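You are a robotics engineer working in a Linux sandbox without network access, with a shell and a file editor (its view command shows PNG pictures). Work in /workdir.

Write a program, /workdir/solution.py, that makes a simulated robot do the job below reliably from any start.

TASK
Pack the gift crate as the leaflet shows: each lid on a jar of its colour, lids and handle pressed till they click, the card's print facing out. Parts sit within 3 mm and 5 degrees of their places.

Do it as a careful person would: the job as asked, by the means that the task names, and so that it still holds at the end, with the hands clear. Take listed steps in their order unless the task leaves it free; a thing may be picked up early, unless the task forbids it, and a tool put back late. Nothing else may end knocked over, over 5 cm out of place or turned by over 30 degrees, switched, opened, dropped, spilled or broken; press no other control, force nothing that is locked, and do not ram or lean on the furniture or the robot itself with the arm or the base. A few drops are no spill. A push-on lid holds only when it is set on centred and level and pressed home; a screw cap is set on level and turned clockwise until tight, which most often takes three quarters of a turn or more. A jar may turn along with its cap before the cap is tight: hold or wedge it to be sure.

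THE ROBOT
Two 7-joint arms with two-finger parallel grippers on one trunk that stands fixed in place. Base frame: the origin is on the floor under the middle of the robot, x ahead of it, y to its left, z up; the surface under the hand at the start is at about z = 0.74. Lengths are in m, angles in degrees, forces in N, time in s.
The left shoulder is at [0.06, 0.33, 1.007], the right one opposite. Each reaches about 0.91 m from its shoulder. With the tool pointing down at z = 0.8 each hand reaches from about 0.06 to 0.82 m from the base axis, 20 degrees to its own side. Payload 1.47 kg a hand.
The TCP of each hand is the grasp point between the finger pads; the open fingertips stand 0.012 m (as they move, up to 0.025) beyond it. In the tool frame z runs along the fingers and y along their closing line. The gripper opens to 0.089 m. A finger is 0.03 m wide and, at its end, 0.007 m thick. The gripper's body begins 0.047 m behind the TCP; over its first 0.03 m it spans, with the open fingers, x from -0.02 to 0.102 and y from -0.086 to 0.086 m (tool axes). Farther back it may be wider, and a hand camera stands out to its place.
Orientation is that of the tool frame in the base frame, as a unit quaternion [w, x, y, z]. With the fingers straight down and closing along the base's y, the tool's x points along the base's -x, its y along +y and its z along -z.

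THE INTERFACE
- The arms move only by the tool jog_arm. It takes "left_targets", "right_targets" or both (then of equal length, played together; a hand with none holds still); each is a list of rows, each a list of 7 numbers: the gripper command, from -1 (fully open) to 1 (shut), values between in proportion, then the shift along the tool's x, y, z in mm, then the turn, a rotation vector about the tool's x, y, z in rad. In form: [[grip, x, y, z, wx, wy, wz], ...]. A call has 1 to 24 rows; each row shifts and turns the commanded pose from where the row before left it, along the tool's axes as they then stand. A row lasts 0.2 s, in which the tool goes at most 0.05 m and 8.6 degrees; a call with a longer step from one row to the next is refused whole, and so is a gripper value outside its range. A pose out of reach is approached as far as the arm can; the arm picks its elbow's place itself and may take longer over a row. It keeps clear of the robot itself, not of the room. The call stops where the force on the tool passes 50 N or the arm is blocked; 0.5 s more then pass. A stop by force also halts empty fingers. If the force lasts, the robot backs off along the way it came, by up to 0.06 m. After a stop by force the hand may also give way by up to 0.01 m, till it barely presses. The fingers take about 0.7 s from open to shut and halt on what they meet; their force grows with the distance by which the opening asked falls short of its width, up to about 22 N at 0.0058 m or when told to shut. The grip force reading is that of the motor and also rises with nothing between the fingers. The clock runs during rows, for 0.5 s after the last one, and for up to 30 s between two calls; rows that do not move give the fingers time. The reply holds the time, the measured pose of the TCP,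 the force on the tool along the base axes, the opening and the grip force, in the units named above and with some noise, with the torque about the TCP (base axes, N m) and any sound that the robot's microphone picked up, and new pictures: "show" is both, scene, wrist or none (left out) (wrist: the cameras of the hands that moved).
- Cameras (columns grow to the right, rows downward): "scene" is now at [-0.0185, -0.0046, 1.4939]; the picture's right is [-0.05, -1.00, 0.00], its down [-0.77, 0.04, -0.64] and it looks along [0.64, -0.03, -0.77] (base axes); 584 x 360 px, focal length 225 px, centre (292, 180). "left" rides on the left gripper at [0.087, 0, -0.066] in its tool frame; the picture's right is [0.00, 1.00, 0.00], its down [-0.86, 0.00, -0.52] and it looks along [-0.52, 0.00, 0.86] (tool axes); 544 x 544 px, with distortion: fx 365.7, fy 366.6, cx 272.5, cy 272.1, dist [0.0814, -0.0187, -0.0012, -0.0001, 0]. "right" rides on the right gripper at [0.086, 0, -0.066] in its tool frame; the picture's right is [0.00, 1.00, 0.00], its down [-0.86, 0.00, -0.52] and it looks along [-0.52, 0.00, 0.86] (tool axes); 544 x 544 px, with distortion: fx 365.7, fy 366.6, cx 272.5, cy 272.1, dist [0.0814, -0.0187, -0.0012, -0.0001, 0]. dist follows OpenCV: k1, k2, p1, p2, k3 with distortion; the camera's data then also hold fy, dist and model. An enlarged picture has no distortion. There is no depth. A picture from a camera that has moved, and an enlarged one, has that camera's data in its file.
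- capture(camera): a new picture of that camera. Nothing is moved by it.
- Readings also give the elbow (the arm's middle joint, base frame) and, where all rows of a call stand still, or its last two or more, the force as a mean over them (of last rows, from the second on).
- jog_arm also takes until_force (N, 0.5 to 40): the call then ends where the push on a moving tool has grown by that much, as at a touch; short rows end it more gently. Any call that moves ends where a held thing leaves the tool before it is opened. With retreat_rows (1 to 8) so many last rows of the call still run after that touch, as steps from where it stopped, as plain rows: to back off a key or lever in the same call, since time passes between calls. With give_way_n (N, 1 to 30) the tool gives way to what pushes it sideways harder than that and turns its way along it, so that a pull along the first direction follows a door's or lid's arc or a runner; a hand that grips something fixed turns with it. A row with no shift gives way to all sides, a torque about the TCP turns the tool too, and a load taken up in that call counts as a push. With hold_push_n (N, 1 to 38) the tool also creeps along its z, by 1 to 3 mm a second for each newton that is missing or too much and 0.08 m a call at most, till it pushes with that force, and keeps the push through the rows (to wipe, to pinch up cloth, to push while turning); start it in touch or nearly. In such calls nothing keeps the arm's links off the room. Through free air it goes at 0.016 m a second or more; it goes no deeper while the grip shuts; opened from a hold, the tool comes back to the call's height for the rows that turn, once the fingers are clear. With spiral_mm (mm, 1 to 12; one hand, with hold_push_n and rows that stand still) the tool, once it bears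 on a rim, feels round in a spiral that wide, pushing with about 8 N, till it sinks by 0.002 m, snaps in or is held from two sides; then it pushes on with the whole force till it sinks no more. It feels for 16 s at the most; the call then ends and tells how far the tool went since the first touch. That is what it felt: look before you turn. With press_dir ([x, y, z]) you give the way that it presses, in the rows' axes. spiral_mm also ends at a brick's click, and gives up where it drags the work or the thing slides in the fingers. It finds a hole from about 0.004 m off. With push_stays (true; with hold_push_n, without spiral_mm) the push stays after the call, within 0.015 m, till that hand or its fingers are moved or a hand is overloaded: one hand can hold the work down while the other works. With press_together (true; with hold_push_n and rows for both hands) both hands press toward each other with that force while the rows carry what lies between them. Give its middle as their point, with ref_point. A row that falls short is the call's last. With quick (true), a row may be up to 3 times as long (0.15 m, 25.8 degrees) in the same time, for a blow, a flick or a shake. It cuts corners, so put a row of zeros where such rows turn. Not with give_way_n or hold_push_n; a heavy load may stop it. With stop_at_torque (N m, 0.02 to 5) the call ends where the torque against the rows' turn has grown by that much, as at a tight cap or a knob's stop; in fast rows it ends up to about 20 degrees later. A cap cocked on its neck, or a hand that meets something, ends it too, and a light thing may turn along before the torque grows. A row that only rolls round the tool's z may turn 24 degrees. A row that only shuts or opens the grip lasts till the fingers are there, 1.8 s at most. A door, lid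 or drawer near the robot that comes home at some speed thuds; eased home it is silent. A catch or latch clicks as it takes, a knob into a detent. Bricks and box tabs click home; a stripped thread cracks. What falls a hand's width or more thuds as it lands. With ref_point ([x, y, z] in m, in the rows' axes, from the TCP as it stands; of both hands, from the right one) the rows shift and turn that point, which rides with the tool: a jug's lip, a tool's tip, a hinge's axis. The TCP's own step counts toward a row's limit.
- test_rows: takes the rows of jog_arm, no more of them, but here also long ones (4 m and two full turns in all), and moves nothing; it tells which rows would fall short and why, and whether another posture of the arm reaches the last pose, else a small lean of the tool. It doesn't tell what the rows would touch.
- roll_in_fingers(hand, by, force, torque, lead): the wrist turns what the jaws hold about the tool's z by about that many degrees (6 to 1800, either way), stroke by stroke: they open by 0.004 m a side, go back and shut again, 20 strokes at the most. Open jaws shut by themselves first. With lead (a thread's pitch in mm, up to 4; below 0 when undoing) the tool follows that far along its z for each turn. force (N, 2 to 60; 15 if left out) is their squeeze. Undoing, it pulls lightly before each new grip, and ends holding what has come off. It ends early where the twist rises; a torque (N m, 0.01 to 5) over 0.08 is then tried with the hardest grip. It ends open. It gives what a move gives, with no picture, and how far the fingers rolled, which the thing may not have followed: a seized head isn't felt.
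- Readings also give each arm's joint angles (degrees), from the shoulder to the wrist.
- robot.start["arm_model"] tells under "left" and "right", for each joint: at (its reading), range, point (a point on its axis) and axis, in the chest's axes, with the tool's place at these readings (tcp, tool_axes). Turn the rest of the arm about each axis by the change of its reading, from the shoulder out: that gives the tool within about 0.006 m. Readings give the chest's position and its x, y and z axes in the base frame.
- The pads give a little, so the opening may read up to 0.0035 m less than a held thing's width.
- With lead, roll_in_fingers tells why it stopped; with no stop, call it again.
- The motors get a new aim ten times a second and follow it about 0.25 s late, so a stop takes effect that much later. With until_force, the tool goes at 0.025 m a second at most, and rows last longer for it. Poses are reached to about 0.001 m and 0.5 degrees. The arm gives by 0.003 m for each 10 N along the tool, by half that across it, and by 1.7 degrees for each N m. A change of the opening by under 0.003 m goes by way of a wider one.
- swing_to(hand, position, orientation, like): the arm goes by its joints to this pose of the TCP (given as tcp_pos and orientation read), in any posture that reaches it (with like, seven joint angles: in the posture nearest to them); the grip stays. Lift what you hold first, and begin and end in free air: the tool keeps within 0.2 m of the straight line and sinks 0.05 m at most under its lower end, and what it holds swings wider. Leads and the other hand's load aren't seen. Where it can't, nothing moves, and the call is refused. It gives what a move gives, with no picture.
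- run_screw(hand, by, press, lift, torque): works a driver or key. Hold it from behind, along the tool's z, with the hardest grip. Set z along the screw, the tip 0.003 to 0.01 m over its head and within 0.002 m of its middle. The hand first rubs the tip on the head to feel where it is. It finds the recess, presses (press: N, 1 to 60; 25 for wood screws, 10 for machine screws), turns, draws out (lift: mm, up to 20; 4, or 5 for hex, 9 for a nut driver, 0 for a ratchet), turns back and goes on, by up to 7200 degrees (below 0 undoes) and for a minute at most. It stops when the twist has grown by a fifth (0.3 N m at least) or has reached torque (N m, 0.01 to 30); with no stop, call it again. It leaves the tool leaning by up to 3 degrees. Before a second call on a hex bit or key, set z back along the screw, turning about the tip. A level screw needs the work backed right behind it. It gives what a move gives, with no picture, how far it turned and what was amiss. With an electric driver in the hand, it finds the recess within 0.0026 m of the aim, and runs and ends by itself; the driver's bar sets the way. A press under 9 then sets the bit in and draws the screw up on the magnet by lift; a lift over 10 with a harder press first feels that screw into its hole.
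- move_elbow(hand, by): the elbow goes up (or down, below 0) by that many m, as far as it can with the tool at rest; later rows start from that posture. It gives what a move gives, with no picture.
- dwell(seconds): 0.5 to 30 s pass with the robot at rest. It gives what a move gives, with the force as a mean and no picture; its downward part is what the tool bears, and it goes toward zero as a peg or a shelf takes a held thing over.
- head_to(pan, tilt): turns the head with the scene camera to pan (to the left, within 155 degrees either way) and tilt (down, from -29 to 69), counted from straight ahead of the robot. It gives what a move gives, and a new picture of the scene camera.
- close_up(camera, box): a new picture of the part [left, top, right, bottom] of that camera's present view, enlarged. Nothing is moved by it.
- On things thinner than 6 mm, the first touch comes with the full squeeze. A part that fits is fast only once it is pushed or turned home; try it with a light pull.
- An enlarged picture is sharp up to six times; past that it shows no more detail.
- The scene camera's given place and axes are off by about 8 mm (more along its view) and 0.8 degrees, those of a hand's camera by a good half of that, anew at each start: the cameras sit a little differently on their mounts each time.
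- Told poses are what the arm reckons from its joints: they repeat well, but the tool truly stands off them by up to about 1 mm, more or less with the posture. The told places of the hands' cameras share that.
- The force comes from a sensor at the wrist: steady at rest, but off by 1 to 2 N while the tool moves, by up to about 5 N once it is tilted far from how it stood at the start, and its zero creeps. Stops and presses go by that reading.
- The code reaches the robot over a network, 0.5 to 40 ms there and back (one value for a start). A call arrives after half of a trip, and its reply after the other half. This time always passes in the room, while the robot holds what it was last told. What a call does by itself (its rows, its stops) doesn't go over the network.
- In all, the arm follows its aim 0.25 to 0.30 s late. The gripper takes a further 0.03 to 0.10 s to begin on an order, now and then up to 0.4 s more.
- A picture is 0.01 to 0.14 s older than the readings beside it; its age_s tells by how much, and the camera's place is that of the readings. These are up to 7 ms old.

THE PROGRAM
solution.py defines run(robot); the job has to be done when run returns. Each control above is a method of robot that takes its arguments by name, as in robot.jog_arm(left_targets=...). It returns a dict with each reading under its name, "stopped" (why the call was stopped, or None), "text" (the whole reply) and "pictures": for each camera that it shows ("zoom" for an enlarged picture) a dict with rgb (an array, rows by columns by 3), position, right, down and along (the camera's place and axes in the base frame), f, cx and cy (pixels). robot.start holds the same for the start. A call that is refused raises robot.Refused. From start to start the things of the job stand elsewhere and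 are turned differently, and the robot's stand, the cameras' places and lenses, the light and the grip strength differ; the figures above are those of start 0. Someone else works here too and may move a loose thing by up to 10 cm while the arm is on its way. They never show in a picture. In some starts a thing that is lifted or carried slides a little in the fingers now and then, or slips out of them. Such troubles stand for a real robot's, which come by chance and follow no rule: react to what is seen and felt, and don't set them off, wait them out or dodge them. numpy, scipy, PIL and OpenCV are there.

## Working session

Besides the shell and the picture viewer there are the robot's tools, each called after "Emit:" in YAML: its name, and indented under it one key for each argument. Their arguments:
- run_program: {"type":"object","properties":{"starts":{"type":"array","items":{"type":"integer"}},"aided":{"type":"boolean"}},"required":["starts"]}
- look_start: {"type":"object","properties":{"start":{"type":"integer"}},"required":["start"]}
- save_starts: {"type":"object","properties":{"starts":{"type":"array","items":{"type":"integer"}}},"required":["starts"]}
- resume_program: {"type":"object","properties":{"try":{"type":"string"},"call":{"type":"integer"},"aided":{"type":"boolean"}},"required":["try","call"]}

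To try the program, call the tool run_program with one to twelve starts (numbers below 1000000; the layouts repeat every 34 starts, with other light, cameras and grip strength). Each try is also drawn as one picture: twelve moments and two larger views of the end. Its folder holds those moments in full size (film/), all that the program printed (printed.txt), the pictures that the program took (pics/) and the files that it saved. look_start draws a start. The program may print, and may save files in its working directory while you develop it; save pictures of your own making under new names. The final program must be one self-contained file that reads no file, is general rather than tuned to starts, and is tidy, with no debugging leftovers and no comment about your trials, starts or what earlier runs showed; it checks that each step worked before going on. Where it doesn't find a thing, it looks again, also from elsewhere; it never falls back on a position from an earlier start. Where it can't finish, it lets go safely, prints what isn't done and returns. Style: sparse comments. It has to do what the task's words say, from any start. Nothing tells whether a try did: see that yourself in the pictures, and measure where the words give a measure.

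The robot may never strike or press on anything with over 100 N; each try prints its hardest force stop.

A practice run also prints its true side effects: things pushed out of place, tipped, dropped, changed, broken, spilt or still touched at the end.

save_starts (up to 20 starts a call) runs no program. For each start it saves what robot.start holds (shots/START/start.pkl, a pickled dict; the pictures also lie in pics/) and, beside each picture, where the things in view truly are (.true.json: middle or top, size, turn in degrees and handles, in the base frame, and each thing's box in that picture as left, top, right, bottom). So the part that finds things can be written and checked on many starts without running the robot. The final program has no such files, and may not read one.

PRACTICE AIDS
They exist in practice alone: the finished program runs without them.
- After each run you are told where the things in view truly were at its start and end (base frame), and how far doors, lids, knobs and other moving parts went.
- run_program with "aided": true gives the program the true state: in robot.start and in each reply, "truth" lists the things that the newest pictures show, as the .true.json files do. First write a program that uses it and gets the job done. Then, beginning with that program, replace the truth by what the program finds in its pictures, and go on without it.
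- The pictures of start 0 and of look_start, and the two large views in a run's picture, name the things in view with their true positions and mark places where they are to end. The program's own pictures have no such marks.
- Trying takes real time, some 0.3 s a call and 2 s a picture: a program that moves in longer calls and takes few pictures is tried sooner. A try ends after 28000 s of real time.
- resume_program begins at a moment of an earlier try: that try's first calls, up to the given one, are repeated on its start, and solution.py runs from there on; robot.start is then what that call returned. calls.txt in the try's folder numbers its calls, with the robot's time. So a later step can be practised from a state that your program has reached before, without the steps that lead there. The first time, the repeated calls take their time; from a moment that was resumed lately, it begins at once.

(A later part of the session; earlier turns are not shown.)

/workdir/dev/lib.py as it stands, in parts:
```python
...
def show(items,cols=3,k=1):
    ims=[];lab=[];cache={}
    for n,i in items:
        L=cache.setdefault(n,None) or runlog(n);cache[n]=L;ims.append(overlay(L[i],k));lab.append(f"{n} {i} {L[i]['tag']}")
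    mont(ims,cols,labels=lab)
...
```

```bash
cd /workdir; sed -n 261,644p dev/p9_task.py
```

```text
        place.part.pose, place.part.place = pose, inverse(self.bench.crate.pose) @ pose
        if place.under:
            self.settle_in(place.under, pose @ inverse(ON_JAR))

    def measure_packed(self, place, views):
        """Returns whether the part is there."""
        T, share = track(place.shape, place.part.pose, views, self.bench.screens(place.part))
        if share > 0.5:
            self.settle_in(place, T)
        note("packed", place, share)
        return share > 0.3

    def fetch(self, part, goal, pick):
        """Picks a part up, after a look at it from above and another from close by."""
        self.travel(pick.arm, pick.pose)
        view = self.look(pick.arm)
        if not view.shows(part.middle[None]).all():
            view = self.look_at(pick.arm, part.middle, distance=0.25)
        self.bench.update(view)
        self.confirm(part, view)
        pick = plan_pick(self.arms, part, goal, self.bench.solids(part))[1]
        if not pick:
            raise Trouble(f"the {part} cannot be reached")
        arm, hold = pick.arm, inverse(part.pose) @ pick.pose
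        self.travel(arm, pick.pose)
        self.reach_down(part, pick, HANDLING[part.shape].rise_out + 0.005)
        if not part.tray:
            self.confirm(part, self.look(arm, wide=False))
        pick.pose = part.pose @ hold
        self.reach_down(part, pick)
        if not self.take(part, pick):
            raise Lost(part, "was not between the fingers")
        self.bench.parts.remove(part)
        arm.lift(HANDLING[part.shape].rise_out, 0.008)
        self.rise(arm)
        return arm

    def reach_down(self, part, pick, height=0.0):
        """Brings the fingers to that height over their grip."""
        arm, T = pick.arm, shift(z=height) @ pick.pose
        arm.open_to(pick.grip.approach if part.place is None else pick.grip.release)
        arm.move_over(T)
        if arm.lower(T):
            raise Lost(part, "could not be reached with the fingers") if part.place is None else Trouble("the fingers met something")
        arm.settle(T)

    def take(self, part, pick):
        """Shuts the fingers; returns whether the part is between them."""
        arm, grip = pick.arm, pick.grip
        if grip.shallow:
            growth = fingertip(grip.width) - fingertip(grip.approach)
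            touched = arm.lower(shift(z=-growth - 0.002) @ pick.pose, LIGHT_TOUCH, 0.0007)
            arm.settle(shift(z=growth - 0.0005) @ arm.pose if touched else pick.pose)
            note("shallow", bool(touched), (arm.pose[2, 3] - pick.pose[2, 3]) * 1000)
        off = inverse(pick.pose) @ arm.pose
        arm.open_to(grip.width - 0.003 if grip.shallow and part.shape is CARD else 0)
        note("take", part, (arm.opening - grip.width) * 1000)
        if abs(arm.opening - grip.width) > (0.009 if grip.rough else 0.0022):
            arm.open_to(grip.approach)
            return False
        arm.load, part.tray, part.astray = part, None, False
        arm.grip = replace(grip, pose=grip.pose @ twist(np.r_[off[:3, 3], rotvec(off)] * [1, 0, 1, 0, 1, 0]))
        return True

    def slide_tray(self, tray, pose):
        """Pinches a tray's rim and slides it over the table; returns whether there was a way to."""
        arm, T = plan_slide(self.arms, tray, pose, self.bench)[1] or (None, None)
        if arm:
            note("slide", T[:3, 3] * 1000, (pose - tray.pose)[:2, 3] * 1000, slant(T))
            self.travel(arm, T)
            arm.open_to(RIM_OPENING)
            arm.move_over(T)
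            if not arm.lower(T):
                arm.open_to(0)
                arm.move(shift(z=0.001) @ pose @ inverse(tray.pose) @ T, step=0.005, until_force=12)
                self.bench.move_tray(tray, level(arm.pose @ inverse(T) @ tray.pose))
                arm.open_to(RIM_OPENING)
            arm.lift(0.03)
            self.rise(arm)
            self.look_at_tray(tray)
        return bool(arm)

    def bring_nearer(self, part, goal):
        """Moves a fallen part that cannot be gripped: with the tray if it is far off, else with the shut fingers."""
        tray = min(self.bench.trays, key=lambda tray: gap(tray, part))
        beside = clearance(apply(part.pose, part.shape.skin), tray.solids, 0.05) < 0.05
        if beside and farness(self.arms, part) > 0.68 and apart(tray.pose, self.homes[tray])[0] < 0.04:
            if any(self.slide_tray(tray, tray.pose @ shift(-pull)) for pull in (0.08, 0.05)):
                raise Lost(part, "had to be drawn nearer with the tray")
        if shove := plan_shove(self.arms, part, goal, self.bench.solids(part)):
            arm, T, way, on_top = shove
            note("shove", part, T[:3, 3] * 1000, way * 1000, slant(T), on_top)
            arm.open_to(0)
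            self.travel(arm, T)
            arm.move_over(T)
            if not arm.lower(shift(z=0.006) @ T):
                arm.lower(shift(z=-0.004 * on_top) @ T, LIGHT_TOUCH, 0.001)
                arm.rub(way) if on_top else arm.move(frame(way) @ arm.pose, step=0.004, until_force=6)
            arm.lift(0.03)
            self.rise(arm)
            if beside:
                self.look_at_tray(tray, spin=12)
            part.pose = frame(way) @ part.pose
            raise Lost(part, "had to be pushed free")

    def let_go(self, arm, pose):
        part, arm.load = arm.load, None
        arm.open_to(arm.grip.release)
        arm.lift(0.045)
        part.pose = pose
        self.bench.parts.append(part)
        self.rise(arm)
        return part

    def line_up(self, arm, goal, measure):
        """Brings the load over its goal and looks; returns the tool's pose with the load at the goal."""
        T = None
        for _ in range(5):
            before, T = T, putting(arm, arm.load.shape, goal(), arm.grip, self.bench.solids(), 0.003 * (T is None))[1]
            if T is None:
                raise Trouble(f"the {arm.load} cannot be brought to its place")
            if before is not None and np.less(apart(before, T), (0.008, 10)).all():
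                return T
            self.travel(arm, T)
            measure(self.look(arm))
        raise Trouble(f"the {arm.load} could not be lined up")

    def put_down(self, arm, pose):
        T = self.line_up(arm, lambda: pose, self.bench.update)
        arm.move_over(T)
        if arm.lower(shift(z=0.008) @ T):
            raise Trouble("something is in the way on the table")
        arm.lower(shift(z=-0.006) @ T, LIGHT_TOUCH, 0.001)
        self.let_go(arm, self.bench.ground(arm.load_pose))

    def lay_down(self, arm):
        T = plan_laying(arm, self.bench.solids())
        self.travel(arm, T)
        arm.move_over(T)
        if not arm.lower(shift(z=0.02) @ T):
            arm.lower(shift(z=-0.02) @ T, LIGHT_TOUCH, 0.0015)
        self.let_go(arm, arm.load_pose)

    def hand_over(self, giver, pose, grip):
        taker, part = self.other(giver), giver.load

        def aside(arm, T):
            return shift(y=0.13 * arm.sign, z=0.04) @ T

        self.travel(giver, giver.ready)
        giver.swing(aside(giver, pose @ giver.grip.pose))
        giver.settle(pose @ giver.grip.pose)
        self.look(giver)
        T = giver.load_pose @ grip.pose
        taker.open_to(grip.approach)
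        taker.swing(aside(taker, T @ shift(z=-0.05)))
        try:
            taker.settle(T @ shift(z=-0.045))
            if taker.move(T, step=0.004, until_force=TOUCH):
                raise Trouble(f"the fingers met the {part}")
            taker.settle(T)
            if not self.take(part, Pick(taker, grip, T)):
                raise Trouble(f"the other hand did not get hold of the {part}")
            giver.load = None
            giver.open_to(giver.grip.approach)
        finally:
            for arm in sorted(self.arms, key=lambda arm: bool(arm.load)):
                if not arm.load:
                    arm.move(arm.aim @ shift(z=-0.045), step=0.01)
                arm.move(aside(arm, arm.aim))
                arm.swing(arm.ready if arm.load else arm.rest)

    def push_home(self, arm, way, T):
        """Lowers the load to the tool's pose T and presses; returns whether it went home."""
        mouth, *lead_in = threading(arm, T) if arm.load.shape is CARD else [shift(z=way.entry + 0.004) @ T]
        arm.heard = ""
        arm.move_over(mouth)
        if arm.lower(mouth):
            return False
        arm.settle(mouth, 0.0004)
        if arm.feel_along(lead_in):
            note("miss", arm.load, (arm.pose - T)[:3, 3] * 1000)
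            return False
        stages = (way.entry - 0.003, 0.0005), (0.004, 0.002), (-0.0045, 0.0007)
        touched = any(arm.lower(shift(z=height) @ T, way.touch, step) for height, step in stages)
        high = arm.pose[2, 3] - T[2, 3]
        if "snap" not in arm.heard and not (high < way.caught and (touched or high > -0.0035)):
            note("miss", arm.load, high * 1000, touched)
            return False
        for force in way.press:
            arm.lower(shift(z=-0.008) @ T, force, 0.001)
            note("press", arm.load, high * 1000, (arm.pose[2, 3] - T[2, 3]) * 1000, force, arm.heard)
            if "snap" in arm.heard:
                return True
        return not way.clicks and arm.pose[2, 3] - T[2, 3] < 0.012

    def seat(self, arm, place):
        """Sets the load on its place; after a miss it looks again and aims a little aside."""
        def measure(view):
            self.measure_crate([view])
            if place.under:
                self.measure_packed(place.under, [view])

        for misses, offset in enumerate(FEELERS):
            if misses % 4 == 1 or not (misses or place.shape.side):
                self.show_load(arm)
            T = self.line_up(arm, lambda: self.goal(place), measure)
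            if self.push_home(arm, HANDLING[place.shape], frame(self.goal(place)[:3, :3] @ [*offset, 0] / 1000) @ T):
                place.part = self.let_go(arm, self.goal(place))
                self.settle_in(place, place.part.pose)
                return
            self.rise(arm)
        if can_stop_over(place.shape, arm.grip):
            self.put_down(arm, plan_stopover(self.arms, arm, self.goal(place), self.bench.solids()))
        raise Trouble(f"the {place} would not go home")

    def press_down(self, arm, place):
        """Presses on a divider's top edge with the shut fingers, and so feels whether it is all the way in."""
        part = place.part
        arm.open_to(0)
        tips = apply(frame(rotation=arm.aim[:3, :3]), hand_points(0))
        tip = tips[tips[:, 2] < tips[:, 2].min() + 0.001].mean(0)
        T = frame(apply(part.pose, (0, 0.003, 0.040)) - tip, arm.aim[:3, :3])
        arm.move_over(T)
        arm.lower(shift(z=0.008) @ T, 8)
        for force in (8, 18):
            arm.lower(shift(z=-0.004) @ T, force, 0.001)
            high = arm.pose[2, 3] - T[2, 3]
            if high < 0.0018:
                break
        note("pressed", part, high * 1000)
        self.rise(arm)
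        if high > 0.0025:
            part.pose, part.place, place.part = shift(z=high) @ part.pose, None, None
            raise Trouble(f"the {part} stands too high")

    def straighten(self, place):
        """Shifts a jar, by its lid if it has one, to the middle of its cell."""
        bench, part = self.bench, place.part
        pick = plan_pick(self.arms, part, part.pose, bench.solids(part))[1]
        if not pick:
            return
        arm, hold, offset = pick.arm, frame(-part.pose[:3, 3]) @ pick.pose, self.offset(place)
        self.travel(arm, pick.pose)
        self.reach_down(part, pick, HANDLING[part.shape].rise_out + 0.005)
        self.measure_packed(place, [self.look(arm, wide=False)])
        self.reach_down(part, replace(pick, pose=frame(part.pose[:3, 3]) @ hold))
        T = frame(-offset) @ arm.pose
        arm.open_to(0)
        arm.lift(0.003)
        arm.settle(shift(z=0.003) @ T, 0.0004)
        arm.lower(shift(z=-0.003) @ T, LIGHT_TOUCH, 0.0007)
        arm.open_to(pick.grip.release)
        arm.lift(0.045)
        self.settle_in(place, bench.crate.pose @ place.pose)

    def offset(self, place):
        return (place.part.pose - self.bench.crate.pose @ place.pose)[:3, 3] * [1, 1, 0]

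    def inspect(self, places):
        """Looks at the crate from three sides and measures the parts in these places."""
        middle = apply(self.bench.crate.pose, (0, 0, 0.06))
        views = [self.look_at(self.nearest_arm(middle), middle, roll, 0.27) for roll in (-110, 0, 110)]
        self.measure_crate(views)
        for place in places:
            if not self.measure_packed(place, views):
                raise Lost(place.part, "is not in its place")
        note("inspect", *[(p.part.place - p.pose)[:2, 3] * 1000 for p in places])

    def set_right(self, shapes, limit):
        """Checks the packed parts of these shapes, and centres jars that are off by more than the limit."""
        places = [p for p in self.places if p.part and p.shape in shapes]
        for _ in range(3):
            self.inspect(places)
            crooked = [p for p in places if p.shape.side and np.linalg.norm(self.offset(p)) > limit]
            for place in crooked:
                self.straighten(place)
            if not crooked:
                return

    def choose(self, places):
        """The part to take next, with its goal and the way to take it: a fallen one first, then one for a far place."""
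        bench = self.bench
        pairs = [(self.goal(place), [p for p in bench.loose(place.shape) if p.colour == place.colour])
                 for place in self.far_first(places)]
        for goal, parts in [(goal, [p for p in parts if p.astray]) for goal, parts in pairs] + pairs:
            plans = [(*plan_pick(self.arms, part, goal, bench.solids(part)), part) for part in parts]
            _, pick, part = min(plans, key=lambda plan: plan[0], default=(0, None, None))
            if pick:
                return part, goal, pick
        for goal, part in ((goal, part) for goal, parts in pairs for part in parts):
            for other in sorted(bench.loose(JAR, LID, HANDLE), key=lambda p: gap(p, part))[1:5]:
                if plan_pick(self.arms, part, goal, bench.solids(part, other))[1]:
                    aim = self.goal_of(other)
                    if pick := plan_pick(self.arms, other, aim, bench.solids(other))[1]:
                        return other, aim, pick
        for goal, part in ((goal, part) for goal, parts in pairs for part in parts if part.astray):
            self.bring_nearer(part, goal)
        raise Trouble(f"no {places[0].shape.name} is in sight and in reach")

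    def far_first(self, places):
        return sorted(places, key=lambda p: -np.linalg.norm(self.bench.crate.pose[:2] @ p.pose[:, 3] - self.arms[0].shoulder[:2]))

    def places_for(self, part):
        return self.far_first([p for p in vacant(self.places) if str(p) == str(part)])

    def goal_of(self, part):
        return self.bench.crate.pose @ self.places_for(part)[0].pose

    def advance(self, step):
        """Moves one part: to its place, to the other hand, to a handier spot, or out of another's way."""
        arm = next((arm for arm in self.arms if arm.load), None) or self.fetch(*self.choose(vacant(step)))
        part, grip, other, solids = arm.load, arm.grip, self.other(arm), self.bench.solids()
        for place in self.places_for(part):
            if place in step and not grip.rough and putting(arm, part.shape, self.goal(place), grip, solids, 0.003)[1] is not None:
                self.seat(arm, place)
                if part.shape in (LONG, SHORT):
                    self.press_down(arm, place)
                return
        goal = self.goal_of(part)
        if can_stop_over(part.shape, grip) or part.shape is not step[0].shape and slant(grip.pose) < 70:
            self.put_down(arm, plan_stopover(self.arms, arm, goal, solids))
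        elif plan := not grip.rough and handover(arm, other, part.shape, grip, endings_of(other, part.shape, goal, solids))[1]:
            self.hand_over(arm, *plan)
        else:
            self.lay_down(arm)
            raise Lost(part, "had to be laid down")

    def forget(self, part):
        self.lost.append(part)
        self.bench.parts = [p for p in self.bench.parts if p is not part]
        for place in self.places:
            if place.part is part:
                place.part = None

    def keep_trying(self, action, done=lambda: True):
        """Repeats an action, with a fresh look after each trouble, until it has done its work."""
        troubled, lost = False, None
        for _ in range(TRIES):
            try:
                if troubled:
                    self.look_again(lost)
                troubled = False
                action()
                if done():
                    return
            except (Trouble, self.robot.Refused) as trouble:
                print(f"Trying again: {trouble}.")
                troubled, lost = True, getattr(trouble, "part", None)
                if lost:
                    self.forget(lost)
        raise Trouble("too many tries")

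    def work(self):
        self.get_ready()
        for _ in range(2 * len(self.places)):
            step = next((step for step in self.steps if vacant(step)), None)
            if not step:
                return
            left = len(vacant(step))
            self.keep_trying(lambda: self.advance(step), lambda: len(vacant(step)) < left)
            if not vacant(step) and step[0].shape in CHECKS:
                self.keep_trying(lambda: self.set_right(*CHECKS[step[0].shape]))

    def clear_hands(self):
        for arm in self.arms:
            if arm.load:
                self.lay_down(arm)

    def put_trays_back(self):
        for tray, home in list(self.homes.items()) * 2:
            if np.greater(apart(tray.pose, home), (0.02, 10)).any():
                self.slide_tray(tray, home)


def run(robot):
    packer = Packer(robot)
    for action in (packer.work, packer.clear_hands, packer.put_trays_back, packer.park):
        try:
            action()
        except (Trouble, robot.Refused) as trouble:
            print(f"Stopped: {trouble}.")
    left = vacant(packer.places)
    print("Not packed: " + ", ".join(map(str, left)) + "." if left else "The crate is packed.")
```

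```bash
cd /workdir; ls runs | tail -15; cat dev/t34.py; cat dev/lib.py; cat dev/dbg.py; cat dev/drop5.py
```

```text
023_start71
023_start74
023_start75
024_start6
024_start8
025_start6
025_start8
026_start6
026_start8
027_start104
027_start69
027_start73
027_start78
027_start79
027_start82
from t24 import *
ims=[];lab=[]
for n,i in (('027_start79',16),('027_start79',18),('027_start79',27),('027_start79',41)):
    e=runlog(n)[i];v=view_of(e);nm,tool,g,op=e['other'];t2=find_fingers(tool,op,v);print((inverse(tool)@t2)[:3,3]*1000)
    im=None
    for T,c in ((tool,(255,0,255)),(t2,(0,255,255))):
        im=draw(v,apply(T@inverse(g),SH[nm].outline(T@inverse(g),v)[0]),c,im,2)
        im=draw(v,np.vstack([s.at(T).skin(.004) for s in finger_solids(op)[:1]]),c,im,2)
    ims.append(im[250:800,250:850]);lab.append(f'{n} {i}')
L=runlog('027_start79')
for i in (35,36,37,39):
    e=L[i];v=view_of(e);c=[p for p in bench_of(L[38]).parts if p.shape is CARD][0]
    ims.append(crop(v,c.pose@frame(CARD.middle),90,3,CARD.outline(c.pose,v)[0]-CARD.middle,0));lab.append(i)
mont(ims,4,labels=lab,scale=.8)
# dev: load the program's parts into one namespace
import glob,sys,os,time,pickle
_src=''.join(open(f).read() for f in sorted(glob.glob('/workdir/dev/p[0-9]_*.py')))
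open('/tmp/prog.py','w').write(_src)
def note(*a): pass
exec(compile(_src,'/tmp/prog.py','exec'))
from ds import *
from mont import mont
np.set_printoptions(suppress=True,linewidth=200,precision=4)
def tool_of(e):
    st=e['state'];w,x,y,z=st[e['h']+'_orientation'];return frame(st[e['h']+'_tcp_pos'],Rotation.from_quat([x,y,z,w]).as_matrix())
def views_of(L):
    cams={'scene':Camera('scene'),'right':Camera('right',inverse(tool_of(L[5]))@told_pose(L[5]['pic'])),'left':Camera('left',inverse(tool_of(L[11]))@told_pose(L[11]['pic']))};V=[]
    for e in L:
        body=[] if e['h']=='scene' else [s.at(tool_of(e)) for s in finger_solids(e['state'][e['h']+'_width'])]
        V.append(View(cams[e['h']],e['pic'],body,None if e['h']=='scene' else tool_of(e)))
    return cams,V
def truth_of(L):
    out=[];
    for e in L[:1]:
        for t in e['truth']:
            c=t['centre'];T=frame((c[0],c[1],t['foot_top_z'][0]))@turn('z',t['yaw'])
            if t['name']=='gift crate':T=T@shift(0,.0036,0)
            out.append((t['name'],T))
    return out
def ortho(v,T,xr,yr,res):
    x,y=np.meshgrid(np.arange(*xr,res),np.arange(yr[1],yr[0],-res))
    uv=v.project(apply(T,np.stack([x,y,0*x],-1))).astype(np.float32)
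    return cv2.remap(v.rgb,uv[...,0],uv[...,1],cv2.INTER_CUBIC).clip(0,255).astype(np.uint8)
def draw(v,pts,col=(255,0,255),im=None,k=1):
    if im is None: im=cv2.resize(v.rgb.astype(np.uint8),None,fx=k,fy=k,interpolation=cv2.INTER_CUBIC)
    if len(pts):
        for u in (v.project(pts)+.5)*k-.5: cv2.circle(im,tuple(int(round(a*16)) for a in u),10,col,-1,cv2.LINE_AA,4)
    return im
def calibrated(s,L=None):
    L=L or one(s);cams,V=views_of(L);c=pickle.load(open('/workdir/dev/cal.pkl','rb'))[s]
    for n in cams: cams[n].error=c.get(n,np.zeros(6))
    return L,cams,V,c['crate']
def grid_on(im,xr,yr,res,step=.01):
    im=im.astype(np.uint8).copy();g=im.copy()
    for u in np.arange(np.ceil(xr[0]/step-1e-6),xr[1]/step)*step:
        x=int(round((u-xr[0])/res));cv2.line(g,(x,0),(x,im.shape[0]),(0,255,255),1)
        for a in(im,g):cv2.putText(a,f'{u*1000:.0f}',(x+2,im.shape[0]-4),0,.35,(0,0,255))
    for v in np.arange(np.ceil(yr[0]/step-1e-6),yr[1]/step)*step:
        y=int(round((yr[1]-v)/res));cv2.line(g,(0,y),(im.shape[1],y),(0,255,255),1)
        for a in(im,g):cv2.putText(a,f'{v*1000:.0f}',(2,y-2),0,.35,(0,0,255))
    return cv2.addWeighted(im,.75,g,.25,0)

def true_parts(L):
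    P=[]
    for n,T in truth_of(L):
        sh={'gift crate':CRATE,'long divider':LONG,'short divider':SHORT,'gift card':CARD}.get(n) or (JAR if 'jar' in n else LID)
        if sh is SHORT:T=T@turn('z',-90)
        P.append(Part(sh,T,{'chilli':'red','celery':'green','cheese':'yellow'}.get(n.split()[0],n.split()[0]) if sh in(JAR,LID) else ''))
    card=[p for p in P if p.shape is CARD][0];t2=card.pose@inverse(CLIPS[1][1][1]);t1=P[1].pose@inverse(CLIPS[0][0][1])
    return P+[Part(HANDLE,t2@CLIPS[1][0][1]),Part(TRAY,t1),Part(TRAY,t2),Part(LEAFLET,shift(round(t2[0,3]/.05-.2)*.05+.01+.177,round((t2[1,3]+.04)/.05)*.05-.04+.28,TABLE))]
def ground_of(P):
    def ground(T):
        T=T.copy();T[2,3]=TABLE+TRAY_FLOOR*any((np.abs(apply(inverse(p.pose),T[:3,3])[:2])<(.14,.125)).all() for p in P if p.shape is TRAY);return T
    return ground
SH={s.name:s for s in(CRATE,TRAY,LEAFLET,WALL,LONG,SHORT,CARD,HANDLE,JAR,LID)}
def runlog(name): return pickle.load(open(f'/workdir/runs/{name}/log.pkl','rb'))
def view_of(e):
    c=Camera(e['side'],e['mount']);c.error=e['error'];c.white=e['white']
    return View(c,e['pic'],[s.at(e['tool']) for s in finger_solids(e['opening'])],e['tool'])
def bench_of(e):
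    B=Bench([]);B.crate=Part(CRATE,e['crate'])
    for n,c,T,pl in e['parts']:
        p=Part(SH[n],T,c,place=pl);(B.trays if n=='tray' else B.furniture if n in('leaflet','wall') else B.parts).append(p)
    return B
def overlay(e,k=1,load=True):
    v=view_of(e);B=bench_of(e);im=None;own=SH[e['load'][0]].at(e['tool']@e['grasp']) if e['load'] else []
    for p in [B.crate]+B.parts:
        im=draw(v,apply(p.pose,p.shape.outline(p.pose,v,B.screens(p)+own)[0]),(255,0,255),im,k)
    if e['load'] and load:
        T=e['tool']@e['grasp'];im=draw(v,apply(T,SH[e['load'][0]].outline(T,v)[0]),(0,255,255),im,k)
    return im
def show(items,cols=3,k=1):
    ims=[];lab=[];cache={}
    for n,i in items:
        L=cache.setdefault(n,None) or runlog(n);cache[n]=L;ims.append(overlay(L[i],k));lab.append(f"{n} {i} {L[i]['tag']}")
    mont(ims,cols,labels=lab)
def true_pose(e,p):
    t=min((t for t in e['truth'] if p.shape.name.split()[-1] in t['name'].split()),key=lambda t:np.linalg.norm(np.array(t['centre'][:2])-p.pose[:2,3]))
    return shift(*t['centre'][:2],p.pose[2,3])
def crop(v,T,half=90,k=3,lines=None,z=.045):
    c=v.project(apply(T,[[0,0,z]]))[0].round().astype(int).clip(0,v.size-1);im=draw(v,apply(T,lines) if lines is not None else [],k=k)
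    im=np.pad(im,((half*k,)*2,(half*k,)*2,(0,0)));return im[c[1]*k:(c[1]+2*half)*k,c[0]*k:(c[0]+2*half)*k]
class FR:
    start={'arm_model':{'left':{'point':[[.06,.33,0]]},'right':{'point':[[.06,-.33,0]]}}}
def fake_arms():
    rd={'chest position':[0,0,1.007],'left_orientation':[0,0,1,0],'right_orientation':[0,0,1,0],'left_tcp_pos':[.4,.2,1],'right_tcp_pos':[.4,-.2,1],'left_width':.088,'right_width':.088}
    return [Arm(FR,s,rd) for s in('left','right')]


# ---- dev only
import pickle, time, traceback
_LOG=[];_calls=[0]
class _Spy:
    def __init__(s,r): s._r=r;s.start=r.start;s.Refused=r.Refused;s.last=None
    def __getattr__(s,n):
        f=getattr(s._r,n)
        def g(**k):
            r=f(**k);_calls[0]+=1;s.last=r;_TRACE.append((_calls[0],n,k,{a:b for a,b in r.items() if a not in('pictures','truth')}))
            if 'left the tool' in str(r.get('stopped')):
                h='left' if 'left hand' in r['stopped'] else 'right';print('  SLIP',r['t'],'taken at',_taken[0],'now',r[h+'_tcp_pos'],'in',[f.name for f in traceback.extract_stack()[-6:-2]])
            elif (r.get('stopped') and 'changed by as much' not in r['stopped']) or r.get('heard','snap')!='snap': print(f'    {n} t={r["t"]}',str(r.get('stopped'))[:110],r.get('heard',''))
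            return r
        return g
_print=print
_NOTES=[];_TRACE=[]
def note(tag,*a):
    t=f'[{_calls[0]}|{len(_LOG)}] {tag} '+' '.join(str(np.round(x,2 if isinstance(x,float) and abs(x)<=1 else 1)) if isinstance(x,(float,np.ndarray)) else str(x) for x in a);_NOTES.append(t)
    if {'TRUE':lambda:np.abs(a[1]).max()>6,'confirm':lambda:a[1]<.62 or np.abs(a[2]).max()>6,'take':lambda:abs(a[1])>1,'crate':lambda:a[0]<.65,'packed':lambda:a[1]<.55,'pressed':lambda:a[1]>1,'press':lambda:a[3]>12 or a[1]>3,'inspect':lambda:np.abs(a).max()>1.6,
        'load':lambda:a[1]<.65 or np.abs(a[2]).max()>3 or a[3]>2}.get(tag,lambda:True)(): _print(t)
_taken=[0];_take=Packer.take
def _take2(self,part,pick):
    r=_take(self,part,pick);_taken[0]=(pick.arm.readings['t'],pick.arm.readings[pick.arm.side+'_tcp_pos']);return r
Packer.take=_take2
_again=Scout.look_again
def _again2(self,lost):
    try: _again(self,lost)
    finally:
        tr=self.robot.last.get('truth') or []
        m=[(s.name,c) for s,c in self.bench.missing()];o=[(t["name"],t["centre"],t["tilt"]) for t in tr if t["tilt"]>5]
        if m or o: print("  missing",m,o)
Scout.look_again=_again2
for _n in ('hand_over','put_down','straighten'):
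    def _w(self,*a,_f=getattr(Packer,_n),_n=_n): print(_n,a[0].load if _n!='straighten' else a[0]);return _f(self,*a)
    setattr(Packer,_n,_w)
def print(*a): _print(f'[{_calls[0]}|{len(_LOG)}]',*a)
_look=Scout.look
def _look2(self,arm,wide=True):
    v=_look(self,arm,wide);r=self.robot.last
    _LOG.append(dict(call=_calls[0],tag=traceback.extract_stack()[-2].name+('' if wide else '_close'),side=arm.side,pic=r['pictures'][arm.side],tool=arm.pose,opening=arm.opening,mount=arm.camera.mount,error=arm.camera.error.copy(),white=arm.camera.white,
        load=arm.load and (arm.load.shape.name,arm.load.colour),grasp=arm.grip and inverse(arm.grip.pose),other=(lambda o:o.load and (o.load.shape.name,o.pose,o.grip.pose,o.opening))(self.other(arm)),truth=r.get('truth'),joints=arm.readings[arm.side+'_joint angles'],crate=self.bench.crate.pose,parts=[(p.shape.name,p.colour,p.pose,p.place) for p in self.bench.parts+self.bench.trays+self.bench.furniture]))
    if arm.load and r.get('truth'):
        T=arm.load_pose;sh=arm.load.shape;c=apply(T,[0,0,{JAR:.0425,LID:.006,CARD:.028}.get(sh,.02)])
        for t in r['truth']:
            d=(np.array(t['centre'])-c)@arm.pose[:3,:3]*1000
            if sh.name.split()[-1] in t['name'].split() and 3.5<np.linalg.norm(d)<40: note('TRUE',arm.load,d,t['tilt'])
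    return v
Scout.look=_look2
def _final(spy):
    r=spy.capture(camera='scene');tr=r.get('truth')
    if not tr: return
    c=[t for t in tr if 'crate' in t['name']][0];C=frame((*c['centre'][:2],TABLE))@turn('z',c['yaw'])@shift(0,.0036,0);out=[];worst=0
    goals={'long':[(0,0,27)],'short':[(32,0,27),(-32,0,27)],'chilli':[(-64,32,49.5),(-64,-32,49.5)],'celery':[(0,32,49.5),(0,-32,49.5)],'cheese':[(64,32,49.5),(64,-32,49.5)],
      'red':[(-64,32,89),(-64,-32,89)],'green':[(0,32,89),(0,-32,89)],'yellow':[(64,32,89),(64,-32,89)],'card':[(0,-71.1,40)]}
    for t in tr:
        g=[goals[w] for w in t['name'].split() if w in goals]
        if g:
            d=min((apply(inverse(C),t['centre'])*1000-x for x in g[0]),key=np.linalg.norm);worst=max(worst,np.linalg.norm(d))
            if np.linalg.norm(d)>2.4 or t['tilt']>2: out.append(f"{t['name']} {d.round(0)} tilt {t['tilt']}")
    print('FINAL',len(tr),f'worst {worst:.1f}',out if len(out)<5 else f'{len(out)} out')
_run=run
def run(robot):
    t=time.process_time()
    spy=_Spy(robot)
    try: _run(spy)
    except Exception: print(traceback.format_exc()[-500:])
    try: _final(spy)
    except Exception: print(traceback.format_exc()[-300:])
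    print(f'calls {_calls[0]} cpu {time.process_time()-t:.0f}')
    pickle.dump(_LOG,open('log.pkl','wb'));pickle.dump(_TRACE,open('trace.pkl','wb'));open('notes.txt','w').write('\n'.join(_NOTES))


# ---- dev only: short job (dividers, card) with forced drops over their own spots
DROPS={'long divider':1,'short divider':1,'card':1}
_fetch=Packer.fetch;_rng=[]
def _fetch2(self,part,goal,pick):
    if not _rng: _rng.append(np.random.default_rng(int(abs(self.robot.start['left_tcp_pos'][0])*1e5)+SEED))
    rng=_rng[0];z0=part.pose[2,3]
    arm=_fetch(self,part,goal,pick);shape=part.shape
    if DROPS.get(shape.name):
        DROPS[shape.name]-=1
        T=shift(rng.uniform(-.004,.014),rng.uniform(-.01,.01),-rng.uniform(0,.05))@arm.aim@turn('x',rng.uniform(-3,3))
        arm.move(arm.drawn_in(T))
        at=arm.load_pose;arm.load=None;arm.open_to(arm.grip.approach);self.robot.dwell(seconds=1.5);arm.open_to(0);part.pose=at
        print('DROP',part,at[:3,3].round(3));raise Lost(part,'was dropped')
    return arm
Packer.fetch=_fetch2
_ls=leaflet_steps
def leaflet_steps():
    s=_ls();return [s[0],s[1],s[5]]
def _work(self):
    self.get_ready()
    for step in self.steps:
        for _ in step:
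            left=len(vacant(step))
            try: self.keep_trying(lambda: self.advance(step), lambda: len(vacant(step))<left)
            except Trouble as t: print('FAILED',step[0],t);self.clear_hands();break
Packer.work=_work
SEED=0
```

```bash
cd /workdir; for d in runs/027_*73* runs/027_*82* runs/027_*69*; do echo == $d; cut -c1-170 $d/printed.txt | head -70; done
```

```text
== runs/027_start73
[67|11] DROP long divider [0.78  0.279 0.847]
[67|11] Trying again: the long divider was dropped.
[82|14] hunt long divider 0.77 [764.9 280.7 758.9] 51.1
[89|14]   missing [] [('long divider', [0.766, 0.281, 0.758], 51)]
[89|14] slide [659.5 393.3 770.6] [-80.    0.1] 0.01
[103|15] Trying again: the long divider had to be drawn nearer with the tray.
[116|18] moved yellow jar [523.8 293.8]
[116|18] moved yellow jar [567.3 215.2]
[116|18] hunt long divider 0.85 [686.4 281.3 758.4] 51.1
[153|25]   missing [] [('long divider', [0.687, 0.282, 0.758], 51)]
[170|27] take long divider 5.6
[171|27] Trying again: the long divider was not between the fingers.
[185|30] hunt long divider 0.71 [691.6 281.5 758. ] 51.3
[195|33] hunt long divider 0.81 [691.8 281.6 758.4] 50.9
[232|40]   missing [] [('long divider', [0.692, 0.282, 0.758], 51)]
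[247|42] take long divider 5.2
[248|42] Trying again: the long divider was not between the fingers.
[262|45] hunt long divider 0.74 [695.4 281.9 758.2] 51.1
[299|52]   missing [] [('long divider', [0.696, 0.282, 0.758], 51)]
[312|54] take long divider 5.6
[313|54] Trying again: the long divider was not between the fingers.
[327|57] hunt long divider 0.75 [695.4 281.9 758.8] 50.9
[364|64]   missing [] [('long divider', [0.696, 0.282, 0.758], 51)]
[383|66] take long divider 5.2
[384|66] Trying again: the long divider was not between the fingers.
[398|69] hunt long divider 0.72 [698.6 282.  758.9] 50.9
[435|76]   missing [] [('long divider', [0.699, 0.283, 0.758], 51)]
[452|78] take long divider 5.2
[453|78] Trying again: the long divider was not between the fingers.
[467|81] hunt long divider 0.74 [700.2 282.3 759. ] 50.7
[504|88]   missing [] [('long divider', [0.701, 0.283, 0.758], 51)]
[519|90] take long divider 5.6
[520|90] Trying again: the long divider was not between the fingers.
[534|93] hunt long divider 0.77 [700.5 282.5 759.2] 50.9
[571|100]   missing [] [('long divider', [0.701, 0.283, 0.758], 51)]
[586|102] take long divider 5.6
[587|102] Trying again: the long divider was not between the fingers.
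[601|105] hunt long divider 0.79 [700.8 282.7 758.9] 50.8
[638|112]   missing [] [('long divider', [0.701, 0.283, 0.758], 51)]
[651|114] take long divider 5.2
[652|114] Trying again: the long divider was not between the fingers.
[652|114] FAILED long divider too many tries
[656|115] confirm short divider 0.25 [-4.4 -0.1]
[656|115] Trying again: the short divider is not where it was.
[669|118] hunt short divider 0.73 [704.1 250.5 759.5] 128.9
[724|129] hunt long divider 0.72 [705.2 282.  758.8] 50.9
[724|129]   missing [] [('long divider', [0.706, 0.283, 0.758], 51)]
[727|130] confirm short divider 0.14 [-3.5 -0. ]
[727|130] Trying again: the short divider is not where it was.
[740|133] hunt short divider 0.96 [643.3 271.8 767. ] 0.28
[777|140]   missing [] [('long divider', [0.706, 0.283, 0.758], 51)]
[803|142] DROP short divider [0.65  0.263 0.836]
[803|142] Trying again: the short divider was dropped.
[818|145] hunt short divider 0.87 [626.2 268.1 758. ] 120.6
[855|152]   missing [] [('long divider', [0.706, 0.283, 0.758], 51), ('short divider', [0.627, 0.268, 0.757], 121)]
[871|154] take short divider 6.0
[872|154] Trying again: the short divider was not between the fingers.
[886|157] hunt short divider 0.82 [626.4 267.6 756.7] 122.8
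[923|164]   missing [] [('long divider', [0.706, 0.283, 0.758], 51), ('short divider', [0.627, 0.268, 0.757], 123)]
[941|166] take short divider 7.2
[942|166] Trying again: the short divider was not between the fingers.
[956|169] hunt short divider 0.87 [624.6 268.1 756.9] 121.8
[993|176]   missing [] [('long divider', [0.706, 0.283, 0.758], 51), ('short divider', [0.625, 0.268, 0.756], 122)]
[1006|178] take short divider 6.8
[1007|178] Trying again: the short divider was not between the fingers.
[1021|181] hunt short divider 0.87 [624.9 266.8 756.5] 120.4
[1058|188]   missing [] [('long divider', [0.706, 0.283, 0.758], 51), ('short divider', [0.625, 0.267, 0.756], 121)]
[1078|190] take short divider 6.8
[1079|190] Trying again: the short divider was not between the fingers.
[1093|193] hunt short divider 0.86 [624.6 266.2 756.5] 120.2
== runs/027_start82
[63|11]   SLIP 107.8 taken at (105.4, [0.7762, 0.2343, 0.7933]) now [0.7778, 0.2343, 0.8494] in ['advance', '_fetch2', 'fetch', 'rise']
[63|11] Trying again: the long divider slipped out of the fingers.
[78|14] hunt long divider 0.95 [777.8 174.6 766.3] 0.35
[109|16] DROP long divider [0.785 0.18  0.843]
[109|16] Trying again: the long divider was dropped.
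[124|19] hunt long divider 0.92 [766.6 181.  758.7] 129.4
[131|19]   missing [] [('long divider', [0.767, 0.181, 0.758], 129)]
[131|19] slide [659.4 294.5 770.6] [-80.    0.1] 0.0
[145|20] Trying again: the long divider had to be drawn nearer with the tray.
[158|23] hunt long divider 0.91 [687.8 183.7 759. ] 129.3
[165|23]   missing [] [('long divider', [0.688, 0.183, 0.758], 129)]
[181|25] take long divider 5.5
[182|25] Trying again: the long divider was not between the fingers.
[196|28] hunt long divider 0.86 [688.  183.2 758.9] 129.2
[203|28]   missing [] [('long divider', [0.688, 0.183, 0.758], 129)]
[215|30] take long divider 5.2
[216|30] Trying again: the long divider was not between the fingers.
[230|33] hunt long divider 0.95 [699.2 182.  759. ] 129.3
[237|33]   missing [] [('long divider', [0.699, 0.182, 0.758], 129)]
[254|35] take long divider 4.2
[255|35] Trying again: the long divider was not between the fingers.
[269|38] hunt long divider 0.84 [706.5 181.9 758.5] 129.2
[276|38]   missing [] [('long divider', [0.706, 0.182, 0.758], 129)]
[290|40] take long divider 4.8
[291|40] Trying again: the long divider was not between the fingers.
[305|43] hunt long divider 0.95 [718.4 180.6 764.5] 170.2
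[312|43]   missing [] [('long divider', [0.719, 0.181, 0.764], 170)]
[330|45] hand_over long divider
[387|49] confirm short divider 0.14 [-1.9 -0.1]
[387|49] Trying again: the short divider is not where it was.
[400|52] hunt short divider 0.9 [692.  171.4 766.6] 0.27
[427|54] DROP short divider [0.703 0.17  0.821]
[427|54] Trying again: the short divider was dropped.
[442|57] hunt short divider 0.95 [712.1 179.8 757.1] 78.7
[449|57]   missing [] [('short divider', [0.713, 0.18, 0.757], 75)]
[471|59] shallow True 3.0
[472|59] take short divider -40.0
[473|59] Trying again: the short divider was not between the fingers.
[487|62] hunt short divider 0.94 [730.3 181.6 760.4] 87.3
[494|62]   missing [] [('short divider', [0.731, 0.182, 0.76], 84)]
[512|64] shallow True 0.4
[513|64] take short divider -29.5
[514|64] Trying again: the short divider was not between the fingers.
[528|67] hunt short divider 0.91 [740.2 182.7 764.8] 0.28
[551|69] hand_over short divider
[591|72] miss short divider 40.8 True
[606|74] miss short divider 40.8 True
[617|75] miss short divider 40.6 True
[645|77] confirm short divider 0.19 [ 5.1 -0.1]
[645|77] Trying again: the short divider is not where it was.
[659|80] hunt short divider 0.97 [674.8 176.1 766.4] 0.15
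[730|85]     jog_arm t=1605.6 None thud
[732|85] DROP card [ 0.779 -0.35   0.853]
[732|85] Trying again: the card was dropped.
[748|88] hunt card 0.93 [ 743.2 -352.1  745.6] 90.6
[755|88]   missing [] [('gift card', [0.743, -0.352, 0.745], 90)]
[755|88] slide [ 716.  -266.1  770.6] [-80.   1.] 0.01
[769|89] Trying again: the card had to be drawn nearer with the tray.
[782|92] moved red lid [ 593.9 -300.8]
[782|92] moved yellow lid [ 600.9 -403.5]
[782|92] moved green lid [ 486.  -305.5]
[782|92] hunt card 0.97 [ 663.1 -350.3  745.9] 91.0
[789|92]   missing [] [('gift card', [0.663, -0.351, 0.745], 90)]
[789|92] shove card [ 657.2 -298.6  769.2] [  7.4 -64.6   0. ] 0.0 False
[802|93] Trying again: the card had to be pushed free.
[816|96] hunt card 0.95 [ 670.  -403.   745.5] 90.3
[823|96]   missing [] [('gift card', [0.67, -0.403, 0.745], 90)]
[840|98] shallow True 0.17
[843|98] hand_over card
[876|99] Trying again: the card had to be laid down.
== runs/027_start69
[80|15] DROP long divider [0.788 0.135 0.837]
[80|15] Trying again: the long divider was dropped.
[95|18] hunt long divider 0.84 [788.2 134.5 765.9] 0.3
[133|24]   SLIP 248.6 taken at (246.5, [0.7859, 0.1977, 0.7932]) now [0.7861, 0.1977, 0.8138] in ['advance', '_fetch2', 'fetch', 'lift']
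[133|24] Trying again: the long divider slipped out of the fingers.
[148|27] hunt long divider 0.9 [789.5 136.7 765.9] 0.48
[230|35]     jog_arm t=439.6 None thud
[232|35] DROP short divider [0.724 0.125 0.85 ]
[232|35] Trying again: the short divider was dropped.
[247|38] hunt short divider 0.87 [730.7 134.1 756.7] 52.2
[266|41]   missing [] [('short divider', [0.73, 0.135, 0.758], 51)]
[281|43] Trying again: the short divider could not be reached with the fingers.
[294|46] hunt short divider 0.81 [731.4 133.8 757.2] 53.7
[311|49]   missing [] [('short divider', [0.73, 0.135, 0.758], 51)]
[326|51] Trying again: the short divider could not be reached with the fingers.
[339|54] hunt short divider 0.91 [731.2 134.2 757.1] 52.2
[353|56]   missing [] [('short divider', [0.731, 0.135, 0.758], 51)]
[371|58] Trying again: the short divider could not be reached with the fingers.
[384|61] hunt short divider 0.91 [731.3 134.4 757.2] 51.7
[404|64]   missing [] [('short divider', [0.731, 0.135, 0.758], 51)]
[417|66] Trying again: the short divider could not be reached with the fingers.
[430|69] hunt short divider 0.81 [733.  135.3 757.1] 53.0
[489|82] hunt green jar 0.7 [ 768.9 -183.3  783.1] 1.8
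[499|85] hunt green jar 0.74 [ 769.6 -183.9  783.2] 0.94
[499|85]   missing [] [('short divider', [0.732, 0.136, 0.758], 51)]
[513|87] Trying again: the short divider could not be reached with the fingers.
[526|90] hunt short divider 0.91 [733.8 135.6 757.4] 53.8
[540|92]   missing [] [('short divider', [0.733, 0.136, 0.758], 51)]
[553|94] confirm short divider 0.48 [0.6 0.4]
[555|94] Trying again: the short divider could not be reached with the fingers.
[568|97] hunt short divider 0.93 [733.9 135.3 757.5] 53.0
[591|102]   missing [] [('short divider', [0.733, 0.136, 0.758], 51)]
[604|104] Trying again: the short divider could not be reached with the fingers.
[617|107] hunt short divider 0.94 [734.1 135.6 756.8] 53.2
[631|109]   missing [] [('short divider', [0.733, 0.136, 0.758], 51)]
[642|111] confirm short divider 0.54 [0.1 0.3]
[644|111] Trying again: the short divider could not be reached with the fingers.
[657|114] hunt short divider 0.9 [734.8 135.8 756.8] 53.5
[680|119]   missing [] [('short divider', [0.734, 0.137, 0.758], 51)]
[689|121] confirm short divider 0.56 [0.4 0.1]
[691|121] Trying again: the short divider could not be reached with the fingers.
[691|121] FAILED short divider too many tries
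[716|122] DROP card [ 0.768 -0.393  0.825]
[716|122] Trying again: the card was dropped.
[732|125] hunt card 0.88 [ 768.4 -392.4  772.8] 0.7
[793|138] hunt short divider 0.88 [735.3 136.7 757.8] 51.0
[793|138]   missing [] [('short divider', [0.735, 0.137, 0.758], 51)]
[846|142] Not packed: short divider, short divider.
[847|142] FINAL 16 worst 510.7 13 out
[847|142] calls 847 cpu 679
```

```bash
cd /workdir/dev; cat t24.py t25.py; cat > t35.py <<'E'
from t24 import *
show([('027_start73',23),('027_start73',25),('027_start73',26),('027_start69',41),('027_start69',42),('027_start82',24)],3,1)
E
python t35.py
```

```text
# replay hunts of flat parts and plan their rescue: args: glob, kinds, part k of n
from mock import *
import re
def cases(pat,kinds):
    for d in sorted(glob.glob(f'/workdir/runs/{pat}/notes.txt')):
        n=d.split('/')[-2]
        for l in open(d):
            m=re.match(r'\[\d+\|(\d+)\] hunt (.*?) ([\d.]+) \[(.*)\] ([\d.]+)',l)
            if m and any(k in m[2] for k in kinds): yield n,int(m[1]),m[2],float(m[3]),np.array(m[4].split(),float)/1000,float(m[5])
def setup(n,i,name,mid,redo=False,_c={}):
    if n not in _c: _c.clear();_c[n]=runlog(n)
    L=_c[n];e=L[i-1];B=bench_of(e);B.furniture=B.furniture[:2];B.trays=[Part(s,p.pose) for s,p in zip(TRAYS,B.trays)]
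    col=name.split()[0] if name.split()[0] in COLOURS else '';sh=SH[name.split()[-1] if col else name];f=f'/tmp/hh_{n}_{i}.pkl'
    if redo or not os.path.exists(f): pickle.dump(Hunt(Part(sh,frame(mid-sh.middle),col),[view_of(x) for x in L[i-3:i]],B.things).result(),open(f,'wb'))
    T,share=pickle.load(open(f,'rb'));part=Part(sh,T,col);B.add_found(part)
    pk=Packer(Mock());pk.robot.pk=pk;pk.bench=B;B.arms=pk.arms
    for a in pk.arms:a.camera.mount=frame((.087,0,-.066),np.array([[0,1,0],[-.855,0,-.519],[-.519,0,.855]]).T)
    for p in B.packed:
        min((q for q in pk.places if str(q)==str(p)),key=lambda q:np.linalg.norm((q.pose-p.place)[:3,3])).part=p
    return pk,part,share,e
if __name__=='__main__':
  k,N=map(int,sys.argv[3:5])
  for j,(n,i,name,sh0,mid,tilt) in enumerate(cases(sys.argv[1],sys.argv[2].split(','))):
    if j%N!=k or (n=='025_start8' and i not in (20,23,31,36,61,96,99)) or (n=='025_start6' and i>33) or (n=='024_start6' and i>28) or (n=='023_start71' and i>52): continue
    pk,part,share,e=setup(n,i,name,mid,'redo' in sys.argv);B=pk.bench;T=part.pose
    t=[t for t in e['truth'] if name.split()[-1] in t['name'].split()];t=min(t,key=lambda t:np.linalg.norm(t['centre']-part.middle),default=None)
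    s=f"{n}:{i} {name} {sh0:.2f}>{share:.2f} {(part.middle*1000).round()} tilt {np.degrees(np.arccos(T[2,2].clip(-1,1))):.0f} hd {heading(T):.0f}"+(f" err {np.linalg.norm(t['centre']-part.middle)*1000:.0f}/{t['tilt']}" if t else '')
    if share>.6 and part.astray and 'noplan' not in sys.argv:
        t0=time.time();c,pick=plan_pick(pk.arms,part,pk.goal_of(part),B.solids(part))
        s+=f' | cost {c:.0f} '+(f"{pick.arm.side} slant {slant(pick.pose):.0f} grip {slant(pick.grip.pose):.0f} w{pick.grip.width*1000:.0f} sl{pick.grip.slack*1000:.0f} lean {apart(part.pose@pick.grip.pose,pick.pose)[1]:.0f} {'ROUGH' if pick.grip.rough else ''}" if pick else 'NONE')+f' {time.time()-t0:.0f}s'
        if not pick:
            t0=time.time();tray=min(B.trays,key=lambda t:gap(t,part));c,sl=plan_slide(pk.arms,tray,tray.pose@shift(-.08),B)
            s+=f'\n     far {farness(pk.arms,part):.3f} slide {c:.1f} '+(f"{sl[0].side} {(apply(inverse(tray.pose),sl[1][:3,3])*1000).round()} {slant(sl[1]):.0f}" if c<np.inf else '')+f' {time.time()-t0:.0f}s'
            t0=time.time();sh=plan_shove(pk.arms,part,pk.goal_of(part),B.solids(part))
            s+=' | shove '+(f"{sh[0].side} {(sh[1][:3,3]*1000).round()} slant {slant(sh[1]):.0f} way {(sh[2]*1000).round()} top {sh[3]}" if sh else 'NONE')+f' {time.time()-t0:.0f}s'
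    print(s,flush=True)
# why is there no plan
from t24 import *
import collections
for a in sys.argv[1:]:
    n,i=a.split(':');c=[c for c in cases(n,['']) if c[1]==int(i)][0];pk,part,share,e=setup(n,c[1],c[2],c[4]);B=pk.bench;way=HANDLING[part.shape]
    solids=above(B.solids(part),part);arm=pk.nearest_arm(part.middle);why=collections.Counter();best=[]
    print(a,part,'foot',round(part.foot,4),'last',min(min(endings_of(x,part.shape,pk.goal_of(part),B.solids(part)).values()) for x in pk.arms))
    for g in way.grips+way.rescue:
        pivot=frame(apply(g.pose,(0,0,fingertip(g.width)-.006)));pts=hand_points(g.approach,g.width)
        for spin in way.spins:
            for lean in g.leans:
                T=part.pose@turn('z',spin)@pivot@turn('x',lean)@inverse(pivot)@g.pose
                if slant(T)>55: continue
                low=(apply(T,pts)[:,2].min()-part.foot)*1000
                if low<-.5: why['low']+=1;continue
                if strain(arm,T,way.rise_out)==np.inf: why['reach']+=1;best.append((-1-arm.posture(T)[0],slant(T),g.width,low,arm.posture(T)));continue
                r=clearance(apply(T,pts),solids);why['room']+=1;best.append((r,slant(T),g.width,low,g.slack,lean,min(solids,key=lambda s:s.distance(apply(T,pts)).min()).half*1000))
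    print(why)
    for b in sorted(best,key=lambda b:-b[0])[:3]: print('  ',*[np.round(x,4) for x in b])
```

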